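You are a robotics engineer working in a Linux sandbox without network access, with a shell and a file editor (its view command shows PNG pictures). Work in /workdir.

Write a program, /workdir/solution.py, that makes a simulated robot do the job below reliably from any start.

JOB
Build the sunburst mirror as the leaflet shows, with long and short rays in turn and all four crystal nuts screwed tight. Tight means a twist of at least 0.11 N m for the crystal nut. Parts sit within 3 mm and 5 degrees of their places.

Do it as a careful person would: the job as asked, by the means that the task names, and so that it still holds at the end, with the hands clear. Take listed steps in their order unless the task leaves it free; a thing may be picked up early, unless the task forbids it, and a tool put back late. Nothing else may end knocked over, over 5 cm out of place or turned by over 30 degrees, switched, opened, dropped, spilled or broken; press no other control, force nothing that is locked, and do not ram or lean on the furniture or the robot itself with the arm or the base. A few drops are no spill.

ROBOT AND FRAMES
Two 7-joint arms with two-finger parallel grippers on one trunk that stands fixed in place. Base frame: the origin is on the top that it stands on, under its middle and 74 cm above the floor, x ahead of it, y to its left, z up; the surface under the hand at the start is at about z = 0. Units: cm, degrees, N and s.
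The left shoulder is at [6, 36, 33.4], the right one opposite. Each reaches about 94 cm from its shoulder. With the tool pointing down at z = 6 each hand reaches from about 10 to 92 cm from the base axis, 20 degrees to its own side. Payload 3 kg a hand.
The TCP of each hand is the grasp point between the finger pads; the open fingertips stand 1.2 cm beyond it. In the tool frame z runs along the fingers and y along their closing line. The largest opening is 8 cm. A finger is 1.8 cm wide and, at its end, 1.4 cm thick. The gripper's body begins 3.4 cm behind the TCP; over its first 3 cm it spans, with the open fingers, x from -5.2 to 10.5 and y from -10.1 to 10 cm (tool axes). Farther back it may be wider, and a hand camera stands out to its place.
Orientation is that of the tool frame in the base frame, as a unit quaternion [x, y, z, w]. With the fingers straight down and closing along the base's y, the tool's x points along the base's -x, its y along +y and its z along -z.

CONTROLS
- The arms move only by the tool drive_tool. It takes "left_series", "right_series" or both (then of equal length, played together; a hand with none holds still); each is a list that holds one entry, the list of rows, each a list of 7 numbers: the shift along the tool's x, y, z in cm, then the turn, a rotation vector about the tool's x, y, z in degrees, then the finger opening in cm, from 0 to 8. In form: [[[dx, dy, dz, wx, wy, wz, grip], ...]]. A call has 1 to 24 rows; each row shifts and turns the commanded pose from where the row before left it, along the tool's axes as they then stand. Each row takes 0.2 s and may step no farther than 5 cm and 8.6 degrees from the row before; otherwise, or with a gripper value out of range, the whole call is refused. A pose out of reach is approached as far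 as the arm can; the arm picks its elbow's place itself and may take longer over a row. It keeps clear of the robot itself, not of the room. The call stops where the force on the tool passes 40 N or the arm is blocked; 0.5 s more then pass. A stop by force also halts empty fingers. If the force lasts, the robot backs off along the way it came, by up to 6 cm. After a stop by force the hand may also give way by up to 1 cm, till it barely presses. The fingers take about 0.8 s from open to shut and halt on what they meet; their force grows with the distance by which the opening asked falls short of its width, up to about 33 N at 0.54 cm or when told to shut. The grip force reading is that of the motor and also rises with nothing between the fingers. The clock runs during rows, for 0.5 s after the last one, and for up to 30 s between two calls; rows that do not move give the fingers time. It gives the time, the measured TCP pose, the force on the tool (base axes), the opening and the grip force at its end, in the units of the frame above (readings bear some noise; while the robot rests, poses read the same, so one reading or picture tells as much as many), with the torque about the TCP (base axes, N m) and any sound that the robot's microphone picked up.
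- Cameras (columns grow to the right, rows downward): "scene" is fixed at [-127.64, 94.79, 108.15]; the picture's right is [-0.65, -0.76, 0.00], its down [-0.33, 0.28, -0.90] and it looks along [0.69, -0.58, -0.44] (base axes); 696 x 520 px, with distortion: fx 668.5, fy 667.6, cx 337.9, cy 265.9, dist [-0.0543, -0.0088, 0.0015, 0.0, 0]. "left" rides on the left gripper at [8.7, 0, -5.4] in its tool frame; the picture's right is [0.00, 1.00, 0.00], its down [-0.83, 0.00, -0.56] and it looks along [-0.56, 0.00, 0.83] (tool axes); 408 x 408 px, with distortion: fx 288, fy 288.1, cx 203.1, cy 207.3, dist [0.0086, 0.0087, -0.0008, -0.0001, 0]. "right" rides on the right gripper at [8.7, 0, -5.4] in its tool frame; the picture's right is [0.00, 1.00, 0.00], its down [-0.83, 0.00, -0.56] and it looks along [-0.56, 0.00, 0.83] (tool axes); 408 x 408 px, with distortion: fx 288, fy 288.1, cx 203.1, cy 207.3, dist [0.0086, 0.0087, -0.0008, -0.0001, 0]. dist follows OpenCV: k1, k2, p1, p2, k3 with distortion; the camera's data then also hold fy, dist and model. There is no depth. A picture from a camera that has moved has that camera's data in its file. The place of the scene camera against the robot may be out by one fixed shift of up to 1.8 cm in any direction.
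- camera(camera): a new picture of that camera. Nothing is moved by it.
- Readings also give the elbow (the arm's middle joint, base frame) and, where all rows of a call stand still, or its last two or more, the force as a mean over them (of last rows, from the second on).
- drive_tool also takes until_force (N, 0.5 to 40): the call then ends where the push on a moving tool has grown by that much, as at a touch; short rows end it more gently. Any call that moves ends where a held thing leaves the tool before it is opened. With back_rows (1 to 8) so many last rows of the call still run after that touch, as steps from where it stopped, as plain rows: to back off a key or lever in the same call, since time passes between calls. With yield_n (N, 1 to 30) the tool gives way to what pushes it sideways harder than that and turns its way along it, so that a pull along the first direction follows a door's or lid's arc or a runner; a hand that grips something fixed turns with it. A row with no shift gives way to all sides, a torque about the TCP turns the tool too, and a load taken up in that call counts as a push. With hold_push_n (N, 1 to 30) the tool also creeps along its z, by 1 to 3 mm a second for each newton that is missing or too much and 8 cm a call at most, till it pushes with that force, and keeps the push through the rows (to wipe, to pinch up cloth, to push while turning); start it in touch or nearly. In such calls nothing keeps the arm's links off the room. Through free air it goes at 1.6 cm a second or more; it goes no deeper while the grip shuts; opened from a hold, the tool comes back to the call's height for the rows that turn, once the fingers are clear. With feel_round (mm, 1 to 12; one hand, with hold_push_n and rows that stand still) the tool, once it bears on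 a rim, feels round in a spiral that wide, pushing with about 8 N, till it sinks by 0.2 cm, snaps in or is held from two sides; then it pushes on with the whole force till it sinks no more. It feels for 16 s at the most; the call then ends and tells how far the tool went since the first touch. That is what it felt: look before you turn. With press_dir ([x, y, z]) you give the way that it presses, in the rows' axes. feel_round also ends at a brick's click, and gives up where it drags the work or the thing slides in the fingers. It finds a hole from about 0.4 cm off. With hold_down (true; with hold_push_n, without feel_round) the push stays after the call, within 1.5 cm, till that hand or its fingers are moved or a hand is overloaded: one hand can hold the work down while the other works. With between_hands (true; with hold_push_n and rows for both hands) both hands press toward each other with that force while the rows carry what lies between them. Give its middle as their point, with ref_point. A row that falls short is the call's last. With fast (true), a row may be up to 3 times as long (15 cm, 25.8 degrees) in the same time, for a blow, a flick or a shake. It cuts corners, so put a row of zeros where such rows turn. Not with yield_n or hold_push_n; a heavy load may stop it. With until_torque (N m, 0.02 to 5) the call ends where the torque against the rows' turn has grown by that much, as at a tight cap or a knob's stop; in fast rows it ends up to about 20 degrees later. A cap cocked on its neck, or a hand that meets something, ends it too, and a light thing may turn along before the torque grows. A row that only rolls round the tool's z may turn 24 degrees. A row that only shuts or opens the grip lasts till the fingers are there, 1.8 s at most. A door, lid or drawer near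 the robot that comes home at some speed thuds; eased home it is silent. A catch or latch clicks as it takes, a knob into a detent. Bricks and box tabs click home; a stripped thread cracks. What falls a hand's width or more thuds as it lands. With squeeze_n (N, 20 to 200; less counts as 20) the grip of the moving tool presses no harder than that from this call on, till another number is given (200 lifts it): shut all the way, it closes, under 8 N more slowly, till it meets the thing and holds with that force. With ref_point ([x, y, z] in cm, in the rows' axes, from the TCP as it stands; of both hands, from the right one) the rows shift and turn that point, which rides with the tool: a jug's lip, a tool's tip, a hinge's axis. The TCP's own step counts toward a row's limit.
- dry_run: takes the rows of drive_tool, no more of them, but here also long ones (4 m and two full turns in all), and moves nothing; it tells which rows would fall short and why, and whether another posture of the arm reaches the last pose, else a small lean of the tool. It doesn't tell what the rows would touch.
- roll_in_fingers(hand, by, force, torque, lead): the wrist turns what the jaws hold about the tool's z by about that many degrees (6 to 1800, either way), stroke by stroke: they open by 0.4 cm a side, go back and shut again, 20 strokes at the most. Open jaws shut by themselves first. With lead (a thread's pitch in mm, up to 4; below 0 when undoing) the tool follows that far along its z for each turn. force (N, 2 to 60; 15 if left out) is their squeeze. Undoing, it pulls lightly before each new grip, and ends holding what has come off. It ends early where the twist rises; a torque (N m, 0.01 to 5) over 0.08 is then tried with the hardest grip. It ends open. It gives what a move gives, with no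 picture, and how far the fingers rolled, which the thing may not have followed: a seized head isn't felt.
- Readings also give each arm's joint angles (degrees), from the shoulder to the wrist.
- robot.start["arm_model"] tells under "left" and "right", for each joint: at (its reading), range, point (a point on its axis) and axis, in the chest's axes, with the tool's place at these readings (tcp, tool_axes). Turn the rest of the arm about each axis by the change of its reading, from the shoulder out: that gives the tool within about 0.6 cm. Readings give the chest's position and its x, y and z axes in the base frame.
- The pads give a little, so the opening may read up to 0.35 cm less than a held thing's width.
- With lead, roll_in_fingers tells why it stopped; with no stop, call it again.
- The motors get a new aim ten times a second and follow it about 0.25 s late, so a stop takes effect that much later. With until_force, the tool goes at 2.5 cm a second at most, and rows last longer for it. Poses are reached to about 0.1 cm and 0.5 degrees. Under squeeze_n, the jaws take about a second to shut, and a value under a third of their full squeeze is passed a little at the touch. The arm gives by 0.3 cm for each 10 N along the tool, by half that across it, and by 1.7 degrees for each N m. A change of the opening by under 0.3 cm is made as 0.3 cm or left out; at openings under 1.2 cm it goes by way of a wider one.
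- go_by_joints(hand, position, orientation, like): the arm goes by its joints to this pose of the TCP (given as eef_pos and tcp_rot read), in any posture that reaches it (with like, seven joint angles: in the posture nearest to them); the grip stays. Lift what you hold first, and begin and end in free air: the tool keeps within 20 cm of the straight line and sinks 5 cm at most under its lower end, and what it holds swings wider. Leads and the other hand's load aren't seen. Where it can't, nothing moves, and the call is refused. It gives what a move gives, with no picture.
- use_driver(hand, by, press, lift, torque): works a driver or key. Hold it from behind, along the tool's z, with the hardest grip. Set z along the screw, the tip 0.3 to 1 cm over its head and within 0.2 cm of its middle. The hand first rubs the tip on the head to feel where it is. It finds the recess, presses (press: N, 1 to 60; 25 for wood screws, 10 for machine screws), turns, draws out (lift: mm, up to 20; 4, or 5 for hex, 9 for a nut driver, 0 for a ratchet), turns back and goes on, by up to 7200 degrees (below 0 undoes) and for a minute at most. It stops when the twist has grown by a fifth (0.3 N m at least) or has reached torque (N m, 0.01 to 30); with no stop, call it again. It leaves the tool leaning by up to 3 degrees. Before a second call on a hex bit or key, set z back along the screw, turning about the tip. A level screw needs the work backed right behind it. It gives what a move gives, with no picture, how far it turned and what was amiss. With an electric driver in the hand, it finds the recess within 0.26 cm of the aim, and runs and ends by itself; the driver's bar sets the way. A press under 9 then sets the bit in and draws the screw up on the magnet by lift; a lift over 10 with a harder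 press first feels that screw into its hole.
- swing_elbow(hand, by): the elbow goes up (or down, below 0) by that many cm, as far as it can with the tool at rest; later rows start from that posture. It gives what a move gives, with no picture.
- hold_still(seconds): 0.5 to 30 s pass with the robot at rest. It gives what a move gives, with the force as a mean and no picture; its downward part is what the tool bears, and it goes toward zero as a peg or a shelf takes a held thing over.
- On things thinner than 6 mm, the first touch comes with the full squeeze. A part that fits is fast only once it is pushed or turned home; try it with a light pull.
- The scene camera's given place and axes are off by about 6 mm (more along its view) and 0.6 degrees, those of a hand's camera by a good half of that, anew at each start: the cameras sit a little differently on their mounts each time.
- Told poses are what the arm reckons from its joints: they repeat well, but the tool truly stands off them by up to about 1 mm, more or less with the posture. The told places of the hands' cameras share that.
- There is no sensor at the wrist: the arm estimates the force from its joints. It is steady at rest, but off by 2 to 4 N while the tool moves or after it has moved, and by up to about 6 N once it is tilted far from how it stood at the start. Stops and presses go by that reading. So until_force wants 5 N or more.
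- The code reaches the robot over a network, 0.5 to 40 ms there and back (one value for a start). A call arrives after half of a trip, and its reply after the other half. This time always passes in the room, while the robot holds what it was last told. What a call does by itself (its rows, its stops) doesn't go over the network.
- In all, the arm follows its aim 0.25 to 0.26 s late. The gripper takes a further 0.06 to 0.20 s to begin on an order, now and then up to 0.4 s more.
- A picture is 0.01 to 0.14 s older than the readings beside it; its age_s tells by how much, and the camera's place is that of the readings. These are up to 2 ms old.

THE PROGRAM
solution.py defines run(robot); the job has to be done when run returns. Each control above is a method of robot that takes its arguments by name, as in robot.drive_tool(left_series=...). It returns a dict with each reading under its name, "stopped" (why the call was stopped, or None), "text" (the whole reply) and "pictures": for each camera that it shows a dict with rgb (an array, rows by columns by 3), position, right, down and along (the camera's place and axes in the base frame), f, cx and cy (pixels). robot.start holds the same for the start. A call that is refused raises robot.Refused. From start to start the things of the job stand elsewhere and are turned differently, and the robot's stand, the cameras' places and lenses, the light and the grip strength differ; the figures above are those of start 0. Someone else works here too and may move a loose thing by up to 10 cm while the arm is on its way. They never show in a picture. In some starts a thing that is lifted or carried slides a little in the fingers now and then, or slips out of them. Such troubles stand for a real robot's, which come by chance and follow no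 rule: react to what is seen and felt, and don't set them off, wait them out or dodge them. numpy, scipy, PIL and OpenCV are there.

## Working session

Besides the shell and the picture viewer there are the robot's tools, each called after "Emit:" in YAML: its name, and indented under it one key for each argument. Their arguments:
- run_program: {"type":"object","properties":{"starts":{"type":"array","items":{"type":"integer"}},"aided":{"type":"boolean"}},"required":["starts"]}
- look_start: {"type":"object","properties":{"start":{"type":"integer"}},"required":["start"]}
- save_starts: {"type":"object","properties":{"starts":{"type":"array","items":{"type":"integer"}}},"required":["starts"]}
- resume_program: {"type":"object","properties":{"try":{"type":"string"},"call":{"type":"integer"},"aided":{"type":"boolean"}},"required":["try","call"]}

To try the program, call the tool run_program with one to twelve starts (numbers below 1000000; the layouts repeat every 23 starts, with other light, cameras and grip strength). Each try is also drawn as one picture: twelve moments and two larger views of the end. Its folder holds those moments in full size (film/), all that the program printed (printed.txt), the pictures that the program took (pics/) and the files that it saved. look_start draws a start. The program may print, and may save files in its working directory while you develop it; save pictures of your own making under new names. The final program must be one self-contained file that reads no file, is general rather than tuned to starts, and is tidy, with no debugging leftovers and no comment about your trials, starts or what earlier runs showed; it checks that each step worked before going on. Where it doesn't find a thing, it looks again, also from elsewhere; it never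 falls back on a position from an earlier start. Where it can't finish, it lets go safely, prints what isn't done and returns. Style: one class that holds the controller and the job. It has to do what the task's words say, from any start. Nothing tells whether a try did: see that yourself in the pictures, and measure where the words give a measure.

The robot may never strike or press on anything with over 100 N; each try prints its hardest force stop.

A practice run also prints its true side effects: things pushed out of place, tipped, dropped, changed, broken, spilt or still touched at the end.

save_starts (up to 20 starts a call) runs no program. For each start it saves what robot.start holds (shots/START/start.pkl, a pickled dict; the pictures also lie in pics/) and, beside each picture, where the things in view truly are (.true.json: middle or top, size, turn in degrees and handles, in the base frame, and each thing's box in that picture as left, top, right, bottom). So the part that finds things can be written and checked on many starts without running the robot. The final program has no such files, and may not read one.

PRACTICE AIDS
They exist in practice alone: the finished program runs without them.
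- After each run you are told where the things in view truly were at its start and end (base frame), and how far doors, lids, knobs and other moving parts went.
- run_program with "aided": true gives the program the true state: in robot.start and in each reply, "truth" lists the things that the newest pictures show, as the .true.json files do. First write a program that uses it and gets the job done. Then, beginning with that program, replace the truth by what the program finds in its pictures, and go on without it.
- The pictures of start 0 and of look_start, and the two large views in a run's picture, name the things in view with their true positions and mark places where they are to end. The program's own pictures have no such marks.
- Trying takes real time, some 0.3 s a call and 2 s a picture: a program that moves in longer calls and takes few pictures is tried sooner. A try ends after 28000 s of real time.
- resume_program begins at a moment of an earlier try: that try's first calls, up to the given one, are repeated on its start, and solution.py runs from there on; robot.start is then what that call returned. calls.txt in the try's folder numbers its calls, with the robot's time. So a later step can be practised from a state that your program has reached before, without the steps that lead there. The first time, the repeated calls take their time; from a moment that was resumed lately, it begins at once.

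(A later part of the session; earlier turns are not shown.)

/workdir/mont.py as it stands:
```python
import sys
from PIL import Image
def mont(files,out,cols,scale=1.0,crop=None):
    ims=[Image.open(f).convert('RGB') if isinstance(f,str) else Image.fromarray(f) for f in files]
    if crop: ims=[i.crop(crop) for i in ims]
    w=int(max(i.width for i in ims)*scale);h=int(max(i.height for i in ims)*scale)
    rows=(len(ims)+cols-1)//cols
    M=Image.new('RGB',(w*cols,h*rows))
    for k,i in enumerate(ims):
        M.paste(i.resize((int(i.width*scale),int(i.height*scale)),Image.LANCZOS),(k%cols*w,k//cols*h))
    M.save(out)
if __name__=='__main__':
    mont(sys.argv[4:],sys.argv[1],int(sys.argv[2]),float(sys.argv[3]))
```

View /workdir/start0/pics/000_scene.png

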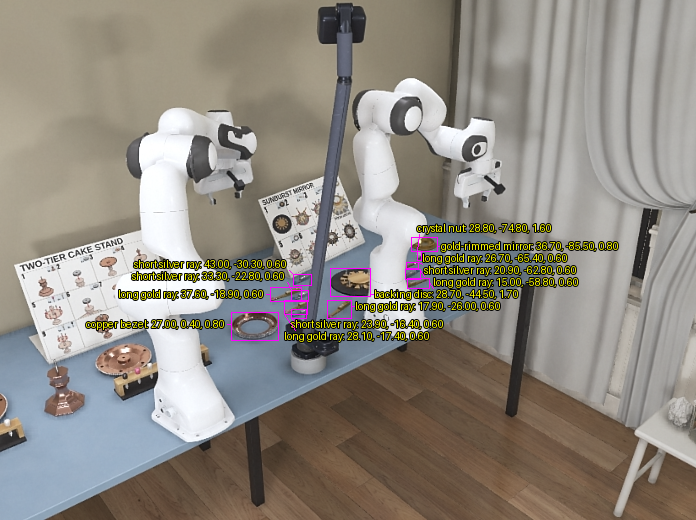

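```bash
cd /workdir && cat > dev/show.py <<'E'
import sys,pickle,glob
sys.path.insert(0,'.')
from mont import mont
def load(s):
    return pickle.load(open(glob.glob('runs/00[678]_start%d/log.pkl'%s)[0],'rb'))
if __name__=='__main__':
    L=load(int(sys.argv[1]))
    mont([r['pictures'][c]['rgb'][::-1,::-1].copy() for t,c,r in L['log']],'v/a.png',4,1.0)
    for t in L['truth']: print({k:v for k,v in t.items() if k not in('box',)})
E
python dev/show.py 0
```

```text
{'name': 'backing disc', 'centre': [28.7, -44.5, 1.7], 'size': [20.4, 20.4, 3.4], 'yaw': -92.0, 'tilt': 0, 'foot_top_z': [0.0, 3.4]}
{'name': 'long gold ray', 'centre': [17.9, -26.0, 0.6], 'size': [11.8, 1.5, 1.2], 'yaw': 106.0, 'tilt': 0, 'foot_top_z': [0.0, 1.2]}
{'name': 'short silver ray', 'centre': [23.9, -16.4, 0.6], 'size': [8.8, 1.5, 1.2], 'yaw': 81.0, 'tilt': 0, 'foot_top_z': [0.0, 1.2]}
{'name': 'long gold ray', 'centre': [28.1, -17.4, 0.6], 'size': [11.8, 1.5, 1.2], 'yaw': 94.0, 'tilt': 0, 'foot_top_z': [0.0, 1.2]}
{'name': 'short silver ray', 'centre': [33.3, -22.8, 0.6], 'size': [8.8, 1.5, 1.2], 'yaw': 91.0, 'tilt': 0, 'foot_top_z': [0.0, 1.2]}
{'name': 'long gold ray', 'centre': [37.6, -18.9, 0.6], 'size': [11.8, 1.5, 1.2], 'yaw': 88.0, 'tilt': 0, 'foot_top_z': [0.0, 1.2]}
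{'name': 'short silver ray', 'centre': [43.0, -30.3, 0.6], 'size': [8.8, 1.5, 1.2], 'yaw': 97.0, 'tilt': 0, 'foot_top_z': [0.0, 1.2]}
{'name': 'long gold ray', 'centre': [15.0, -58.8, 0.6], 'size': [11.8, 1.5, 1.2], 'yaw': -95.0, 'tilt': 0, 'foot_top_z': [0.0, 1.2]}
{'name': 'short silver ray', 'centre': [20.9, -62.8, 0.6], 'size': [8.8, 1.5, 1.2], 'yaw': -85.0, 'tilt': 0, 'foot_top_z': [0.0, 1.2]}
{'name': 'long gold ray', 'centre': [26.7, -65.4, 0.6], 'size': [11.8, 1.5, 1.2], 'yaw': -93.0, 'tilt': 0, 'foot_top_z': [0.0, 1.2]}
{'name': 'short silver ray', 'centre': [30.4, -62.4, 0.6], 'size': [8.8, 1.5, 1.2], 'yaw': -86.0, 'tilt': 0, 'foot_top_z': [0.0, 1.2]}
{'name': 'long gold ray', 'centre': [36.4, -68.5, 0.6], 'size': [11.8, 1.5, 1.2], 'yaw': -97.0, 'tilt': 0, 'foot_top_z': [0.0, 1.2]}
{'name': 'short silver ray', 'centre': [41.5, -66.5, 0.6], 'size': [8.8, 1.5, 1.2], 'yaw': -84.0, 'tilt': 0, 'foot_top_z': [0.0, 1.2]}
{'name': 'gold-rimmed mirror', 'centre': [36.7, -85.5, 0.8], 'size': [10.7, 10.7, 1.6], 'yaw': -112.0, 'tilt': 0, 'foot_top_z': [0.0, 1.6]}
{'name': 'copper bezel', 'centre': [27.0, 0.4, 0.8], 'size': [14.4, 14.4, 1.6], 'yaw': -57.0, 'tilt': 0, 'foot_top_z': [0.0, 1.6]}
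{'name': 'crystal nut', 'centre': [28.8, -74.8, 1.6], 'size': [2.2, 2.2, 3.1], 'yaw': -54.0, 'tilt': 0, 'foot_top_z': [0.0, 3.1]}
{'name': 'crystal nut', 'centre': [15.4, -75.3, 1.6], 'size': [2.2, 2.2, 3.1], 'yaw': -112.0, 'tilt': 0, 'foot_top_z': [0.0, 3.1]}
{'name': 'crystal nut', 'centre': [16.0, -70.5, 1.6], 'size': [2.2, 2.2, 3.1], 'yaw': -83.0, 'tilt': 0, 'foot_top_z': [0.0, 3.1]}
{'name': 'sunburst leaflet', 'centre': [59.3, -47.0, 13.3], 'size': [42.0, 19.3, 26.5], 'yaw': -81.0, 'tilt': 0, 'foot_top_z': [0.0, 26.5]}
{'name': 'cake stand leaflet', 'centre': [57.4, 36.5, 13.3], 'size': [42.0, 19.3, 26.5], 'yaw': -90.0, 'tilt': 0, 'foot_top_z': [0.0, 26.5]}
{'name': 'white pearl drop', 'centre': [21.0, 23.7, 3.5], 'size': [1.4, 1.4, 5.0], 'yaw': -90.0, 'tilt': 0, 'foot_top_z': [1.0, 6.0]}
{'name': 'copper stem', 'centre': [37.5, 25.5, 6.3], 'size': [5.6, 5.6, 12.6], 'yaw': -90.0, 'tilt': 0, 'foot_top_z': [0.0, 12.6]}
```

View /workdir/v/a.png

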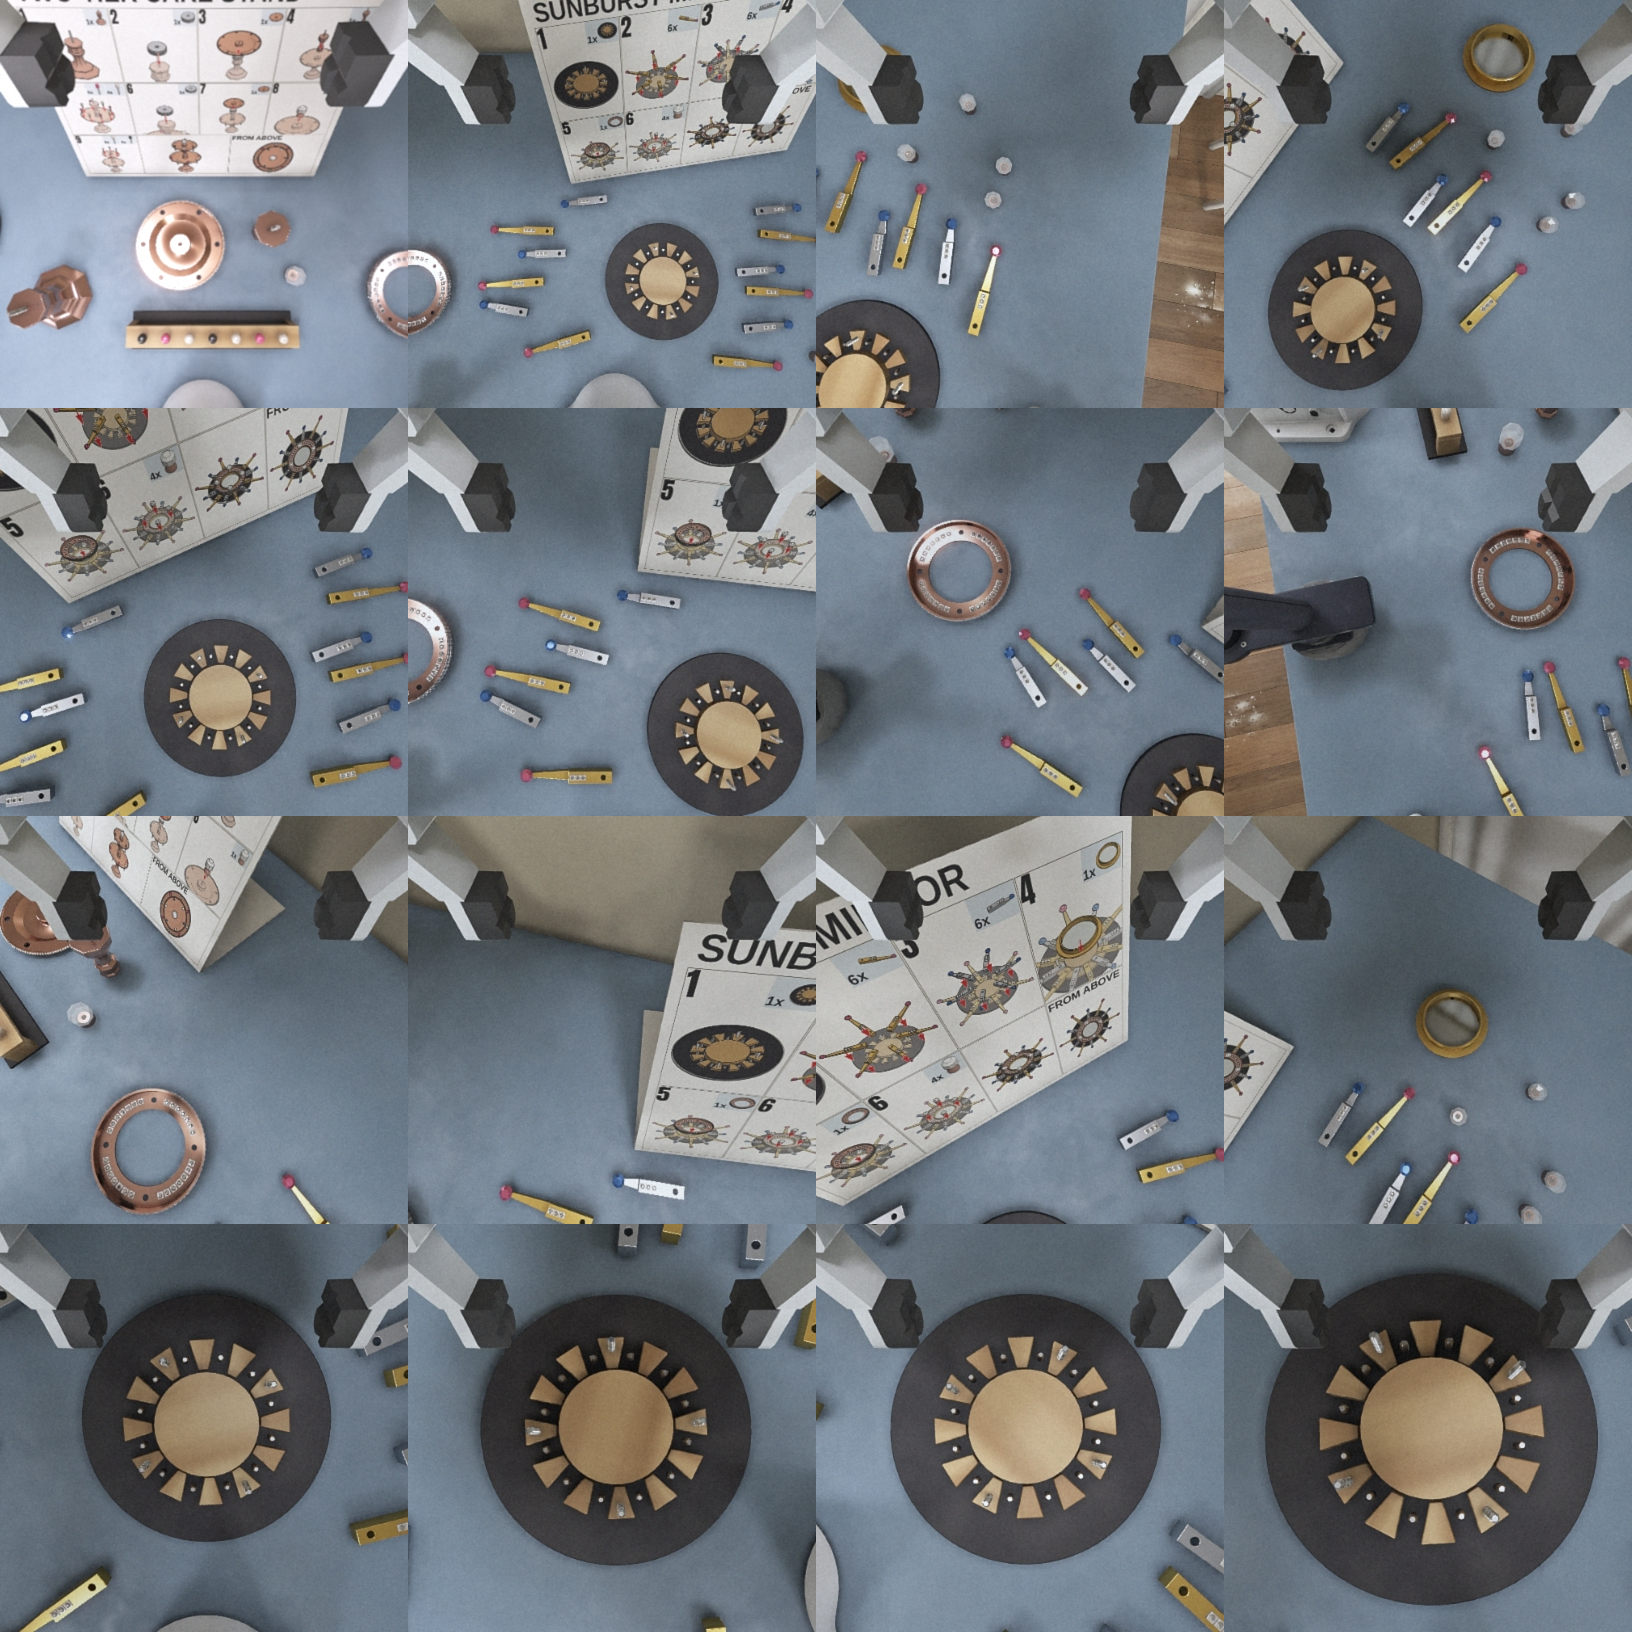

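```bash
cd /workdir && cat > dev/stat.py <<'E'
import sys;sys.path.insert(0,'dev')
from show import load
import numpy as np
def u(a): a=np.radians(a);return np.array([np.cos(a),np.sin(a)])
for s in range(23):
    L=load(s);T=L['truth'];B=np.array([6,36. if L['hand']=='left' else -36])
    lf=[t for t in T if t['name']=='sunburst leaflet'][0];n=u(lf['yaw']+90);t_=u(lf['yaw']);e=np.array(lf['centre'][:2])-9.65*n
    out=[];near=[];oth=[]
    for t in T:
        c=np.array(t['centre'][:2])
        if 'ray' in t['name']:
            d=u(t['yaw']);h=c-d*(4.8 if 'long' in t['name'] else 3.3);g=h+3*d;y=u(t['yaw']+90)
            P=[(g+a*d+b*y,4.75) for a in(-3.2,3.2) for b in(-10.1,10.1)]
            cl=min(max(-(p-e)@n+z*.51,abs((p-e)@t_)-21) for p,z in P)
            if cl<1.5: out.append('%.1f(gap %.1f)'%(cl,-(g-e)@n))
            r=np.linalg.norm(g-B);az=np.degrees(np.arctan2(*(g-B)[::-1]))
            if r<27: near.append('%.0f/%.0f'%(r,(t['yaw']-az+180)%360-180))
        elif t['name'] in('crystal nut','gold-rimmed mirror','copper bezel'):
            r=np.linalg.norm(c-B);gap=max(-(c-e)@n,abs((c-e)@t_)-21)
            if r<30 or gap<12 or r>70: oth.append('%s r%.0f g%.0f'%(t['name'].split()[-1],r,gap))
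    print(s,L['hand'][0],'leaf',out,'base',near,oth)
E
python dev/stat.py
```

```text
0 r leaf ['-3.7(gap 3.8)'] base ['15/72', '26/34', '23/-29'] []Traceback (most recent call last):
  File "/workdir/dev/stat.py", line 7, in <module>
    lf=[t for t in T if t['name']=='sunburst leaflet'][0];n=u(lf['yaw']+90);t_=u(lf['yaw']);e=np.array(lf['centre'][:2])-9.65*n
       ~~~~~~~~~~~~~~~~~~~~~~~~~~~~~~~~~~~~~~~~~~~~~~~^^^
IndexError: list index out of range
```

```bash
cd /workdir && cat lay.py | head -30; ls shots/1 shots/1/pics; ls runs/007_start1; python - <<'E'
import json,glob
for f in glob.glob('shots/1/**/*.true.json',recursive=True):
    d=json.load(open(f));print(f,type(d), [t['name'] for t in (d if isinstance(d,list) else d['things'])])
E
```

```text
import json,pickle,numpy as np
from PIL import Image,ImageDraw
W=Image.new('RGB',(4*480,6*300),'white');D=ImageDraw.Draw(W)
allr={}
for s in range(23):
    d=pickle.load(open(f'shots/{s}/start.pkl','rb'))
    th={}
    for c in ['scene','left','right']:
        for t in json.load(open(f'shots/{s}/pics/000_{c}.true.json'))['things']:
            th[(t['name'],tuple(t['centre']))]=t
    ox,oy=s%4*480,s//4*300
    P=lambda x,y:(ox+(35-y)*3.5,oy+290-(x+5)*3.5)
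    D.rectangle([ox,oy,ox+479,oy+299],outline='gray');D.text((ox+3,oy+3),str(s),fill='black')
    for k,t in th.items():
        allr.setdefault(t['name'],[]).append(t['centre']+[t['yaw']]+t['size'])
        c=np.array(t['centre'][:2]);a=np.radians(t['yaw']);u=np.array([np.cos(a),np.sin(a)]);v=np.array([-u[1],u[0]])
        L,Wd=t['size'][0]/2,t['size'][1]/2
        if abs(L-Wd)<.01:
            p=P(*c);D.ellipse([p[0]-L*3.5,p[1]-L*3.5,p[0]+L*3.5,p[1]+L*3.5],outline='blue')
        else: D.polygon([P(*(c+i*L*u+j*Wd*v)) for i,j in[(1,1),(1,-1),(-1,-1),(-1,1)]],outline='red' if 'gold' in t['name'] else 'green')
    for h in['left','right']:
        p=P(*d[h+'_eef_pos'][:2]);D.text(p,h[0].upper()+'%d'%d[h+'_eef_pos'][2],fill='black')
    p=P(6,-36);D.ellipse([p[0]-30,p[1]-30,p[0]+30,p[1]+30],outline='black')
    print(s,d['left_eef_pos'],d['right_eef_pos'],d['right_joint angles'],d['pictures']['right']['f'],d['pictures']['right']['dist'])
W.save('v/lay.png')
for k,v in allr.items():
    v=np.array(v);print(k,len(v),v.min(0),v.max(0))
shots/1:
pics
start.pkl

shots/1/pics:
000_left.json
000_left.png
000_left.true.json
000_right.json
000_right.png
000_right.true.json
000_scene.json
000_scene.png
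000_scene.true.json
calls.txt
film
film.png
log.pkl
pics
printed.txt
solution.py
shots/1/pics/000_scene.true.json <class 'dict'> ['backing disc', 'long gold ray', 'short silver ray', 'long gold ray', 'short silver ray', 'long gold ray', 'short silver ray', 'long gold ray', 'short silver ray', 'long gold ray', 'short silver ray', 'gold-rimmed mirror', 'copper bezel', 'crystal nut', 'crystal nut', 'crystal nut']
shots/1/pics/000_right.true.json <class 'dict'> ['backing disc', 'long gold ray', 'short silver ray', 'long gold ray', 'short silver ray', 'long gold ray', 'short silver ray', 'long gold ray', 'short silver ray', 'long gold ray', 'short silver ray', 'gold-rimmed mirror', 'copper bezel', 'crystal nut', 'crystal nut', 'crystal nut']
shots/1/pics/000_left.true.json <class 'dict'> ['backing disc', 'long gold ray', 'short silver ray', 'long gold ray', 'short silver ray', 'long gold ray', 'short silver ray', 'long gold ray', 'short silver ray', 'long gold ray', 'short silver ray', 'gold-rimmed mirror', 'copper bezel', 'crystal nut', 'crystal nut', 'crystal nut']
```

```bash
cd /workdir && cat > dev/show.py <<'E'
import sys,pickle,glob,json
sys.path.insert(0,'.')
from mont import mont
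def load(s):
    L=pickle.load(open(glob.glob('runs/00[678]_start%d/log.pkl'%s)[0],'rb'))
    T={(t['name'],tuple(t['centre'])):t for t in L['truth']}
    for c in('scene','left','right'):
        for t in json.load(open('shots/%d/pics/000_%s.true.json'%(s,c)))['things']: T.setdefault((t['name'],tuple(t['centre'])),t)
    L['truth']=list(T.values());return L
if __name__=='__main__':
    L=load(int(sys.argv[1]))
    mont([r['pictures'][c]['rgb'][::-1,::-1].copy() for t,c,r in L['log']],'v/a.png',4,1.0)
E
python - <<'E'
import sys;sys.path.insert(0,'dev')
from show import *
from collections import Counter
for s in range(23):
    T=load(s)['truth'];c=Counter(t['name'] for t in T)
    print(s,[(t['centre'],t['yaw']) for t in T if t['name']=='sunburst leaflet'],c['long gold ray'],c['short silver ray'],c['crystal nut'],c['gold-rimmed mirror'],c['copper bezel'],[t['centre'] for t in T if t['name']=='backing disc'])
E
python dev/show.py 1
```

```text
0 [([59.3, -47.0, 13.3], -81.0)] 6 6 3 1 1 [[28.7, -44.5, 1.7]]
1 [] 6 6 3 1 1 [[25.9, -29.7, 1.7]]
2 [([55.4, -42.3, 13.3], -84.0)] 6 6 4 1 1 [[26.1, -35.0, 1.7]]
3 [] 6 6 3 1 1 [[30.9, -39.6, 1.7]]
4 [] 6 6 4 1 1 [[23.9, -34.9, 1.7]]
5 [([57.7, -46.3, 13.3], -83.0)] 6 6 4 1 1 [[30.1, -30.3, 1.7]]
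6 [([55.4, -35.2, 13.3], -94.0)] 6 6 3 1 1 [[25.2, -33.5, 1.7]]
7 [] 6 6 3 1 1 [[30.7, -29.1, 1.7]]
8 [([58.6, -23.5, 13.3], -89.0)] 6 6 3 1 1 [[30.5, -28.9, 1.7]]
9 [] 6 6 1 1 1 [[25.0, -33.0, 1.7]]
10 [] 6 6 3 1 1 [[29.6, -43.0, 1.7]]
11 [] 6 6 2 1 1 [[27.7, -45.3, 1.7]]
12 [([58.5, -42.4, 13.3], -92.0)] 6 6 2 1 1 [[30.9, -42.7, 1.7]]
13 [([58.3, -42.2, 13.3], -95.0)] 6 6 3 1 1 [[30.9, -32.1, 1.7]]
14 [([58.3, -42.7, 13.3], -97.0)] 6 6 3 1 1 [[28.0, -36.4, 1.7]]
15 [] 6 6 4 1 1 [[25.6, -33.6, 1.7]]
16 [] 6 6 3 1 1 [[31.3, 19.6, 1.7]]
17 [] 6 6 1 1 1 [[27.8, 19.0, 1.7]]
18 [] 6 6 3 1 1 [[30.7, -34.2, 1.7]]
19 [([58.7, -33.4, 13.3], -82.0)] 6 6 4 1 1 [[29.0, -29.0, 1.7]]
20 [] 6 6 1 1 1 [[29.3, 24.9, 1.7]]
21 [] 6 6 1 1 1 [[26.4, 18.1, 1.7]]
22 [([59.7, -36.9, 13.3], -96.0)] 6 6 3 1 1 [[30.2, -30.4, 1.7]]
```

View /workdir/v/a.png

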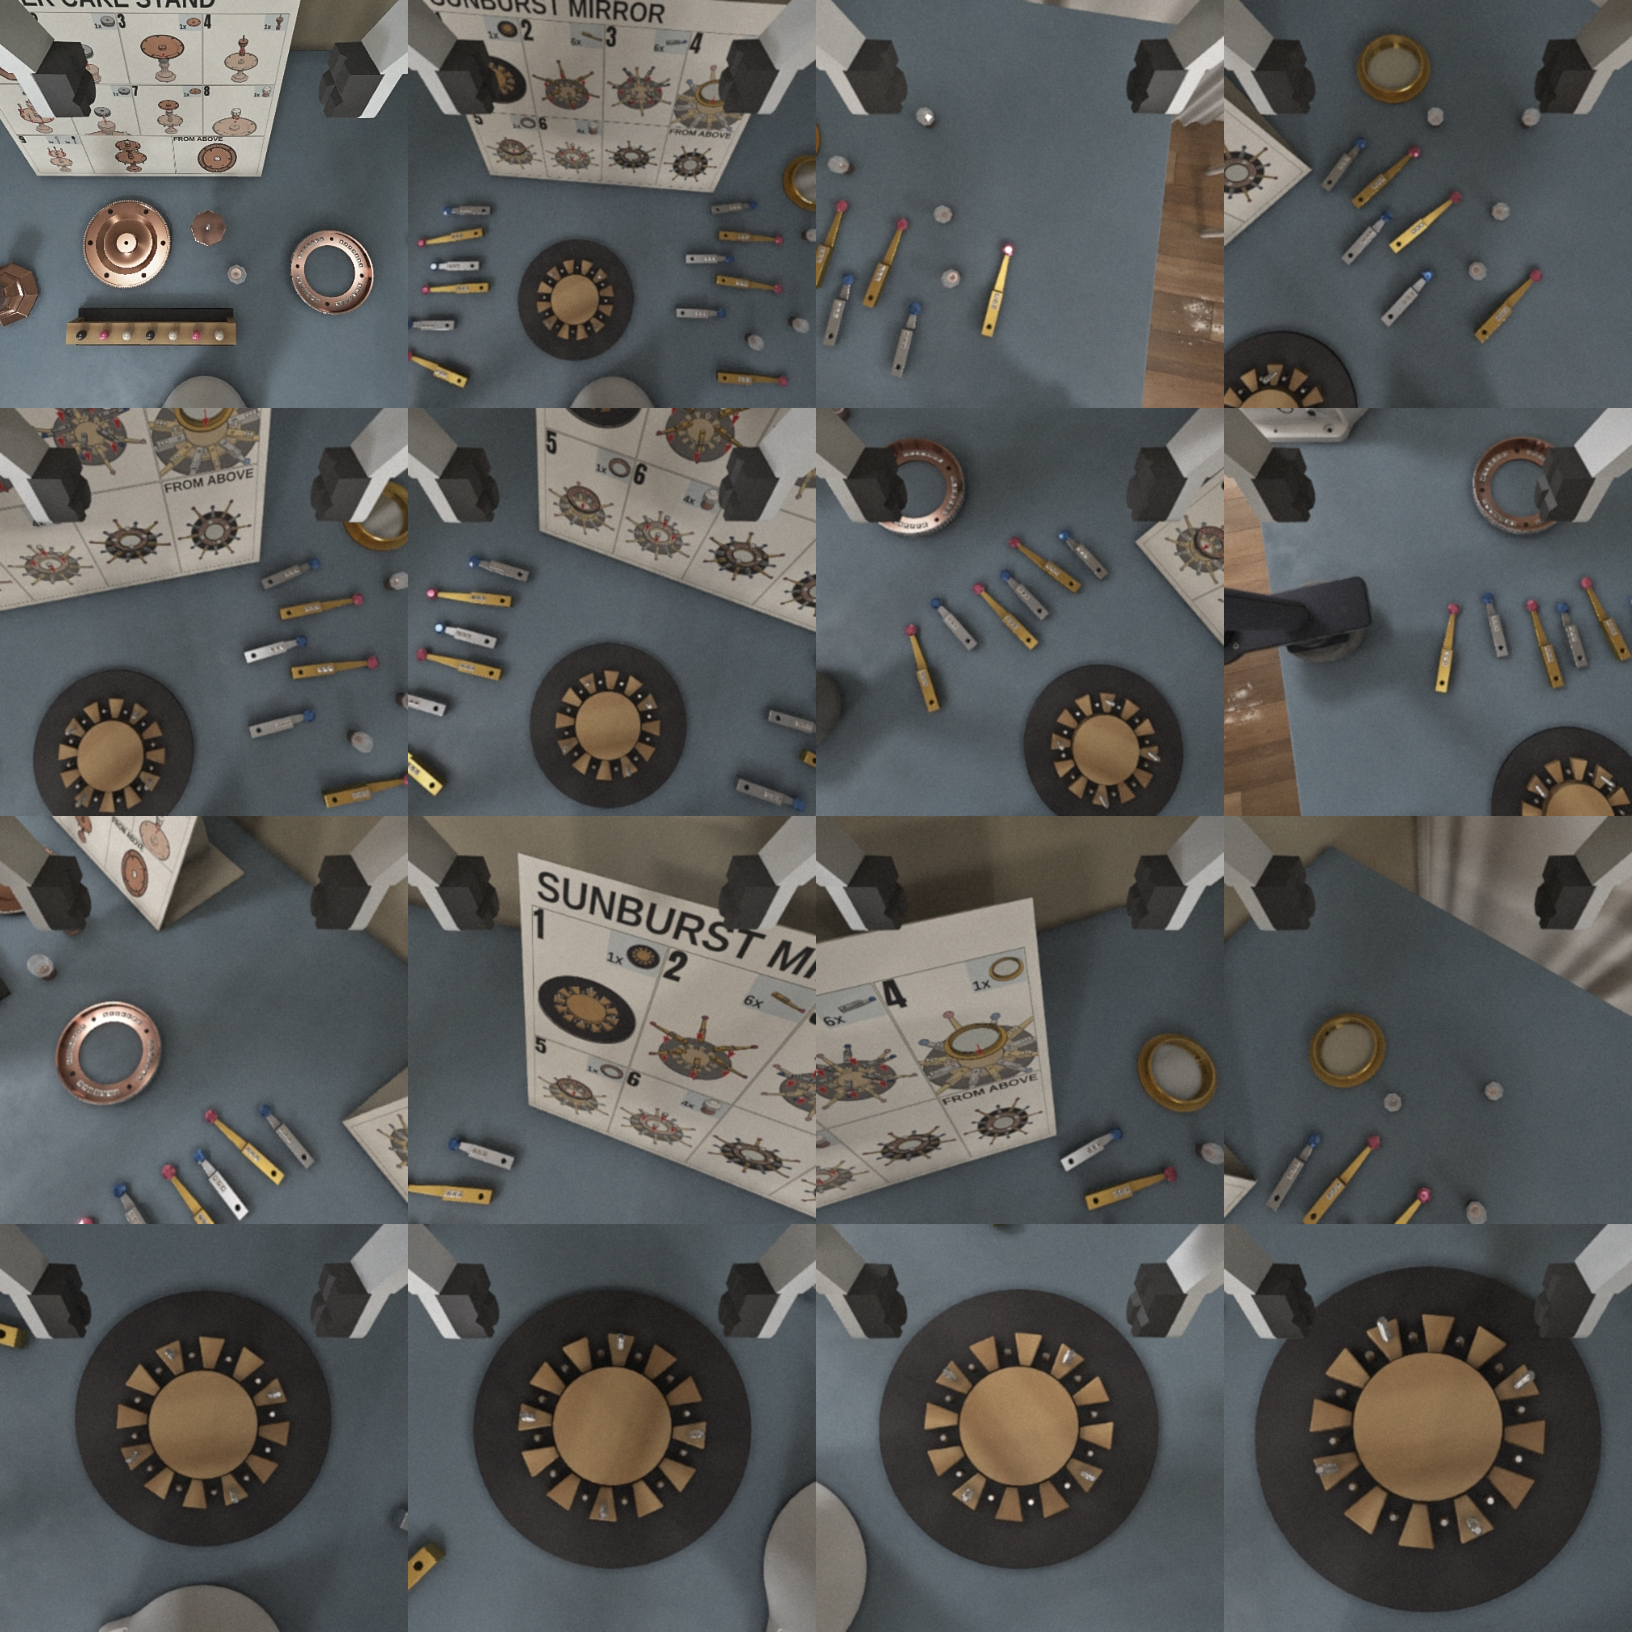

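```bash
cd /workdir && cat > dev/c1.py <<'E'
import sys;sys.path.insert(0,'dev')
from show import *
import numpy as np,cv2
ims=[]
for s in range(23):
    L=load(s);P=[r['pictures'][c]['rgb'] for t,c,r in L['log'] if t=='survey']
    A=np.stack([cv2.GaussianBlur(p.astype(np.float32),(0,0),1.2) for p in P])+4
    lg=np.log(A);b=lg[...,2]-lg[...,0];g=lg[...,1]-.5*(lg[...,0]+lg[...,2])
    m=b[:,:260]>np.percentile(b[:,:260],45)
    fin=A[:,385:405,:25].reshape(-1,3).mean(0)
    nz=np.median(abs(P[0][:200].astype(float)-cv2.GaussianBlur(P[0][:200].astype(np.float32),(0,0),1.5)))
    print(s,'b',np.percentile(b[:,:260],[5,15,30,50,70,95]).round(2),'g',np.median(g[:,:260][m]).round(3),'lum',np.percentile(A[:,:260,:,1][m],[1,50,99]).round(),'fin',fin.round(),np.log(fin[2]/fin[0]).round(2),'noise %.1f'%nz)
    if s in(0,1,5,9,16,20):
        for k in(1,4):
            ims.append(P[k]);ims.append(cv2.applyColorMap(np.clip((b[k]+.2)/.8*255,0,255).astype(np.uint8),cv2.COLORMAP_JET)[...,::-1].copy())
mont(ims,'v/a.png',4,.8)
E
python dev/c1.py
```

```text
0 b [-0.41 -0.03  0.18  0.22  0.23  0.25] g 0.009 lum [ 91. 131. 149.] fin [136. 140. 141.] 0.04 noise 1.7
1 b [-0.53 -0.12  0.08  0.12  0.14  0.16] g 0.019 lum [ 70.  99. 117.] fin [137. 134. 130.] -0.05 noise 1.4
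2 b [-0.59 -0.19 -0.    0.06  0.07  0.08] g 0.015 lum [ 82. 118. 141.] fin [147. 140. 131.] -0.11 noise 1.8
3 b [-0.57 -0.17  0.05  0.09  0.1   0.12] g 0.009 lum [ 72. 101. 119.] fin [133. 128. 123.] -0.08 noise 1.0
4 b [-0.53 -0.13  0.06  0.09  0.1   0.12] g 0.019 lum [ 98. 143. 174.] fin [152. 148. 141.] -0.08 noise 0.9
5 b [-0.53 -0.14  0.07  0.11  0.13  0.14] g 0.035 lum [ 93. 129. 148.] fin [161. 160. 152.] -0.06 noise 1.5
6 b [-0.58 -0.19 -0.02  0.03  0.04  0.06] g 0.029 lum [ 91. 139. 177.] fin [142. 136. 125.] -0.13 noise 1.7
7 b [-0.6  -0.18  0.01  0.04  0.05  0.07] g 0.01 lum [ 90. 127. 143.] fin [156. 146. 137.] -0.13 noise 1.6
8 b [-0.47 -0.07  0.13  0.15  0.16  0.17] g 0.047 lum [104. 145. 188.] fin [156. 160. 154.] -0.01 noise 0.9
9 b [-0.21  0.19  0.4   0.43  0.44  0.45] g 0.051 lum [108. 155. 184.] fin [158. 184. 195.] 0.21 noise 1.1
10 b [-0.43 -0.03  0.18  0.21  0.22  0.24] g 0.054 lum [ 87. 125. 146.] fin [123. 130. 124.] 0.01 noise 0.9
11 b [-0.54 -0.15  0.05  0.1   0.11  0.13] g 0.029 lum [ 90. 126. 146.] fin [171. 169. 162.] -0.05 noise 0.9
12 b [-0.24  0.16  0.39  0.43  0.44  0.46] g 0.059 lum [ 73. 106. 120.] fin [124. 144. 150.] 0.2 noise 0.7
13 b [-0.4   0.01  0.21  0.25  0.26  0.27] g 0.024 lum [ 98. 137. 160.] fin [154. 161. 163.] 0.06 noise 0.9
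14 b [-0.55 -0.13  0.06  0.08  0.1   0.11] g 0.032 lum [ 93. 130. 151.] fin [157. 153. 143.] -0.1 noise 0.6
15 b [-0.49 -0.09  0.11  0.14  0.15  0.16] g 0.024 lum [103. 150. 173.] fin [168. 167. 161.] -0.04 noise 1.3
16 b [-0.46 -0.08  0.15  0.19  0.2   0.22] g 0.034 lum [105. 147. 176.] fin [164. 166. 158.] -0.04 noise 1.4
17 b [-0.52 -0.12  0.09  0.12  0.13  0.15] g 0.034 lum [ 88. 127. 142.] fin [151. 150. 142.] -0.07 noise 0.7
18 b [-0.53 -0.14  0.05  0.08  0.09  0.1 ] g 0.01 lum [ 88. 131. 155.] fin [183. 178. 172.] -0.06 noise 1.2
19 b [-0.5  -0.1   0.11  0.14  0.15  0.17] g 0.019 lum [104. 143. 161.] fin [169. 165. 160.] -0.05 noise 1.0
20 b [-0.51 -0.13  0.1   0.13  0.14  0.15] g 0.025 lum [100. 135. 155.] fin [179. 176. 169.] -0.06 noise 0.6
21 b [-0.43 -0.06  0.16  0.22  0.23  0.24] g 0.008 lum [ 78. 114. 132.] fin [121. 124. 126.] 0.03 noise 1.1
22 b [-0.51 -0.09  0.11  0.14  0.15  0.17] g 0.023 lum [ 70. 101. 118.] fin [110. 109. 104.] -0.06 noise 1.3
```

View /workdir/v/a.png

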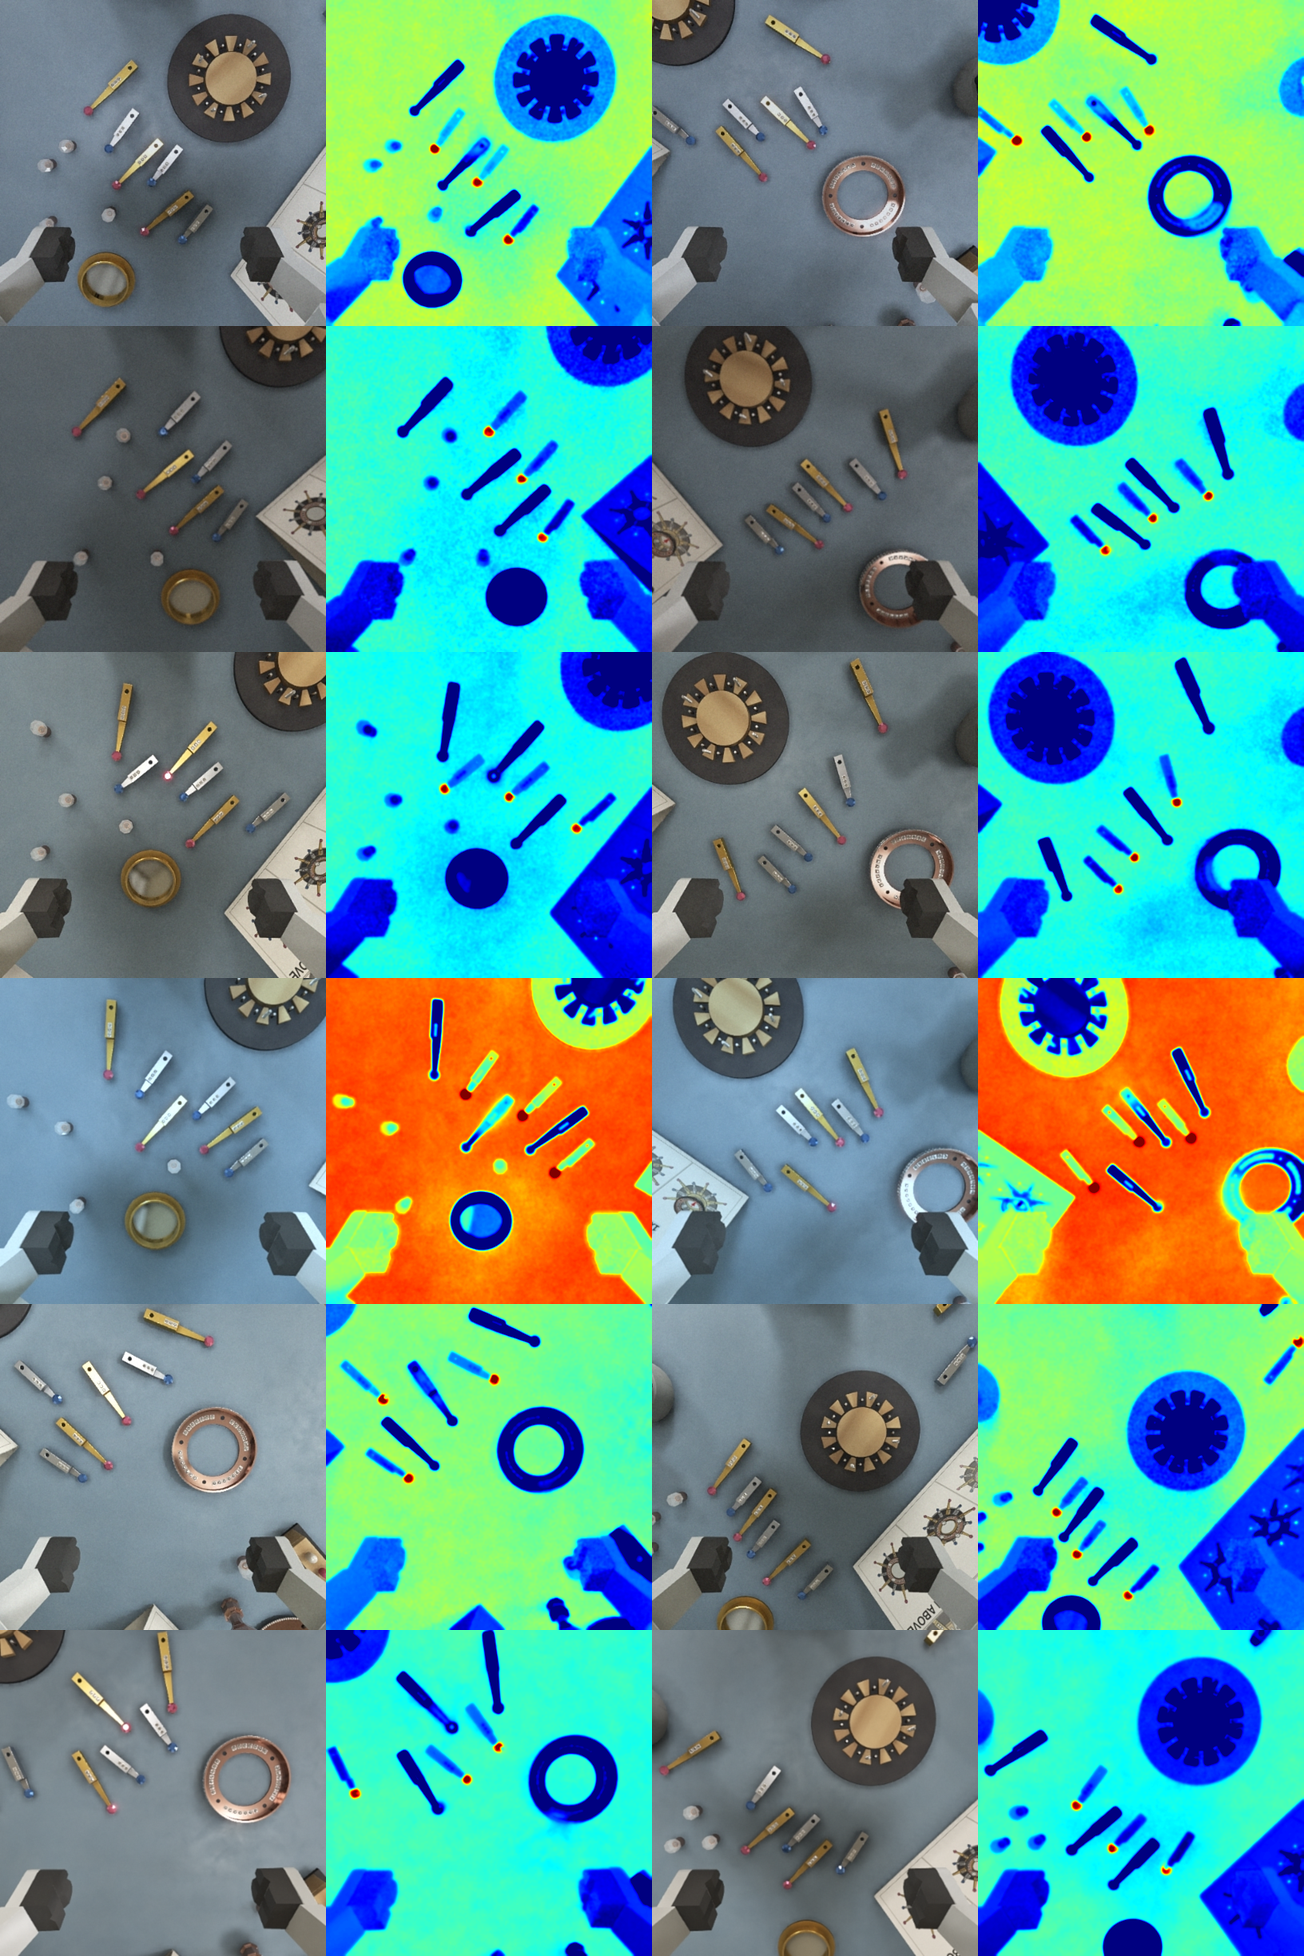

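```bash
cd /workdir && python - <<'E'
import pickle,sys
from mont import mont
A=pickle.load(open('runs/004_start0/log.pkl','rb'));B=pickle.load(open('runs/005_start0/log.pkl','rb'))
print([(i,t) for i,(t,c,r) in enumerate(B)])
im=lambda e:e[2]['pictures'][e[1]]['rgb']
mont([im(B[i]) for i in range(min(6,len(B)))]+[im(A[i]) for i in(1,2,3,8,9,13)],'v/a.png',4,1.0)
E
```

```text
[(0, 'pre'), (1, 'at'), (2, 'grip'), (3, 'lift'), (4, 'down'), (5, 'shut'), (6, 'open'), (7, 'stud'), (8, 'stud'), (9, 'stud'), (10, 'stud'), (11, 'stud'), (12, 'stud'), (13, 'stud'), (14, 'hand'), (15, 'hand')]
```

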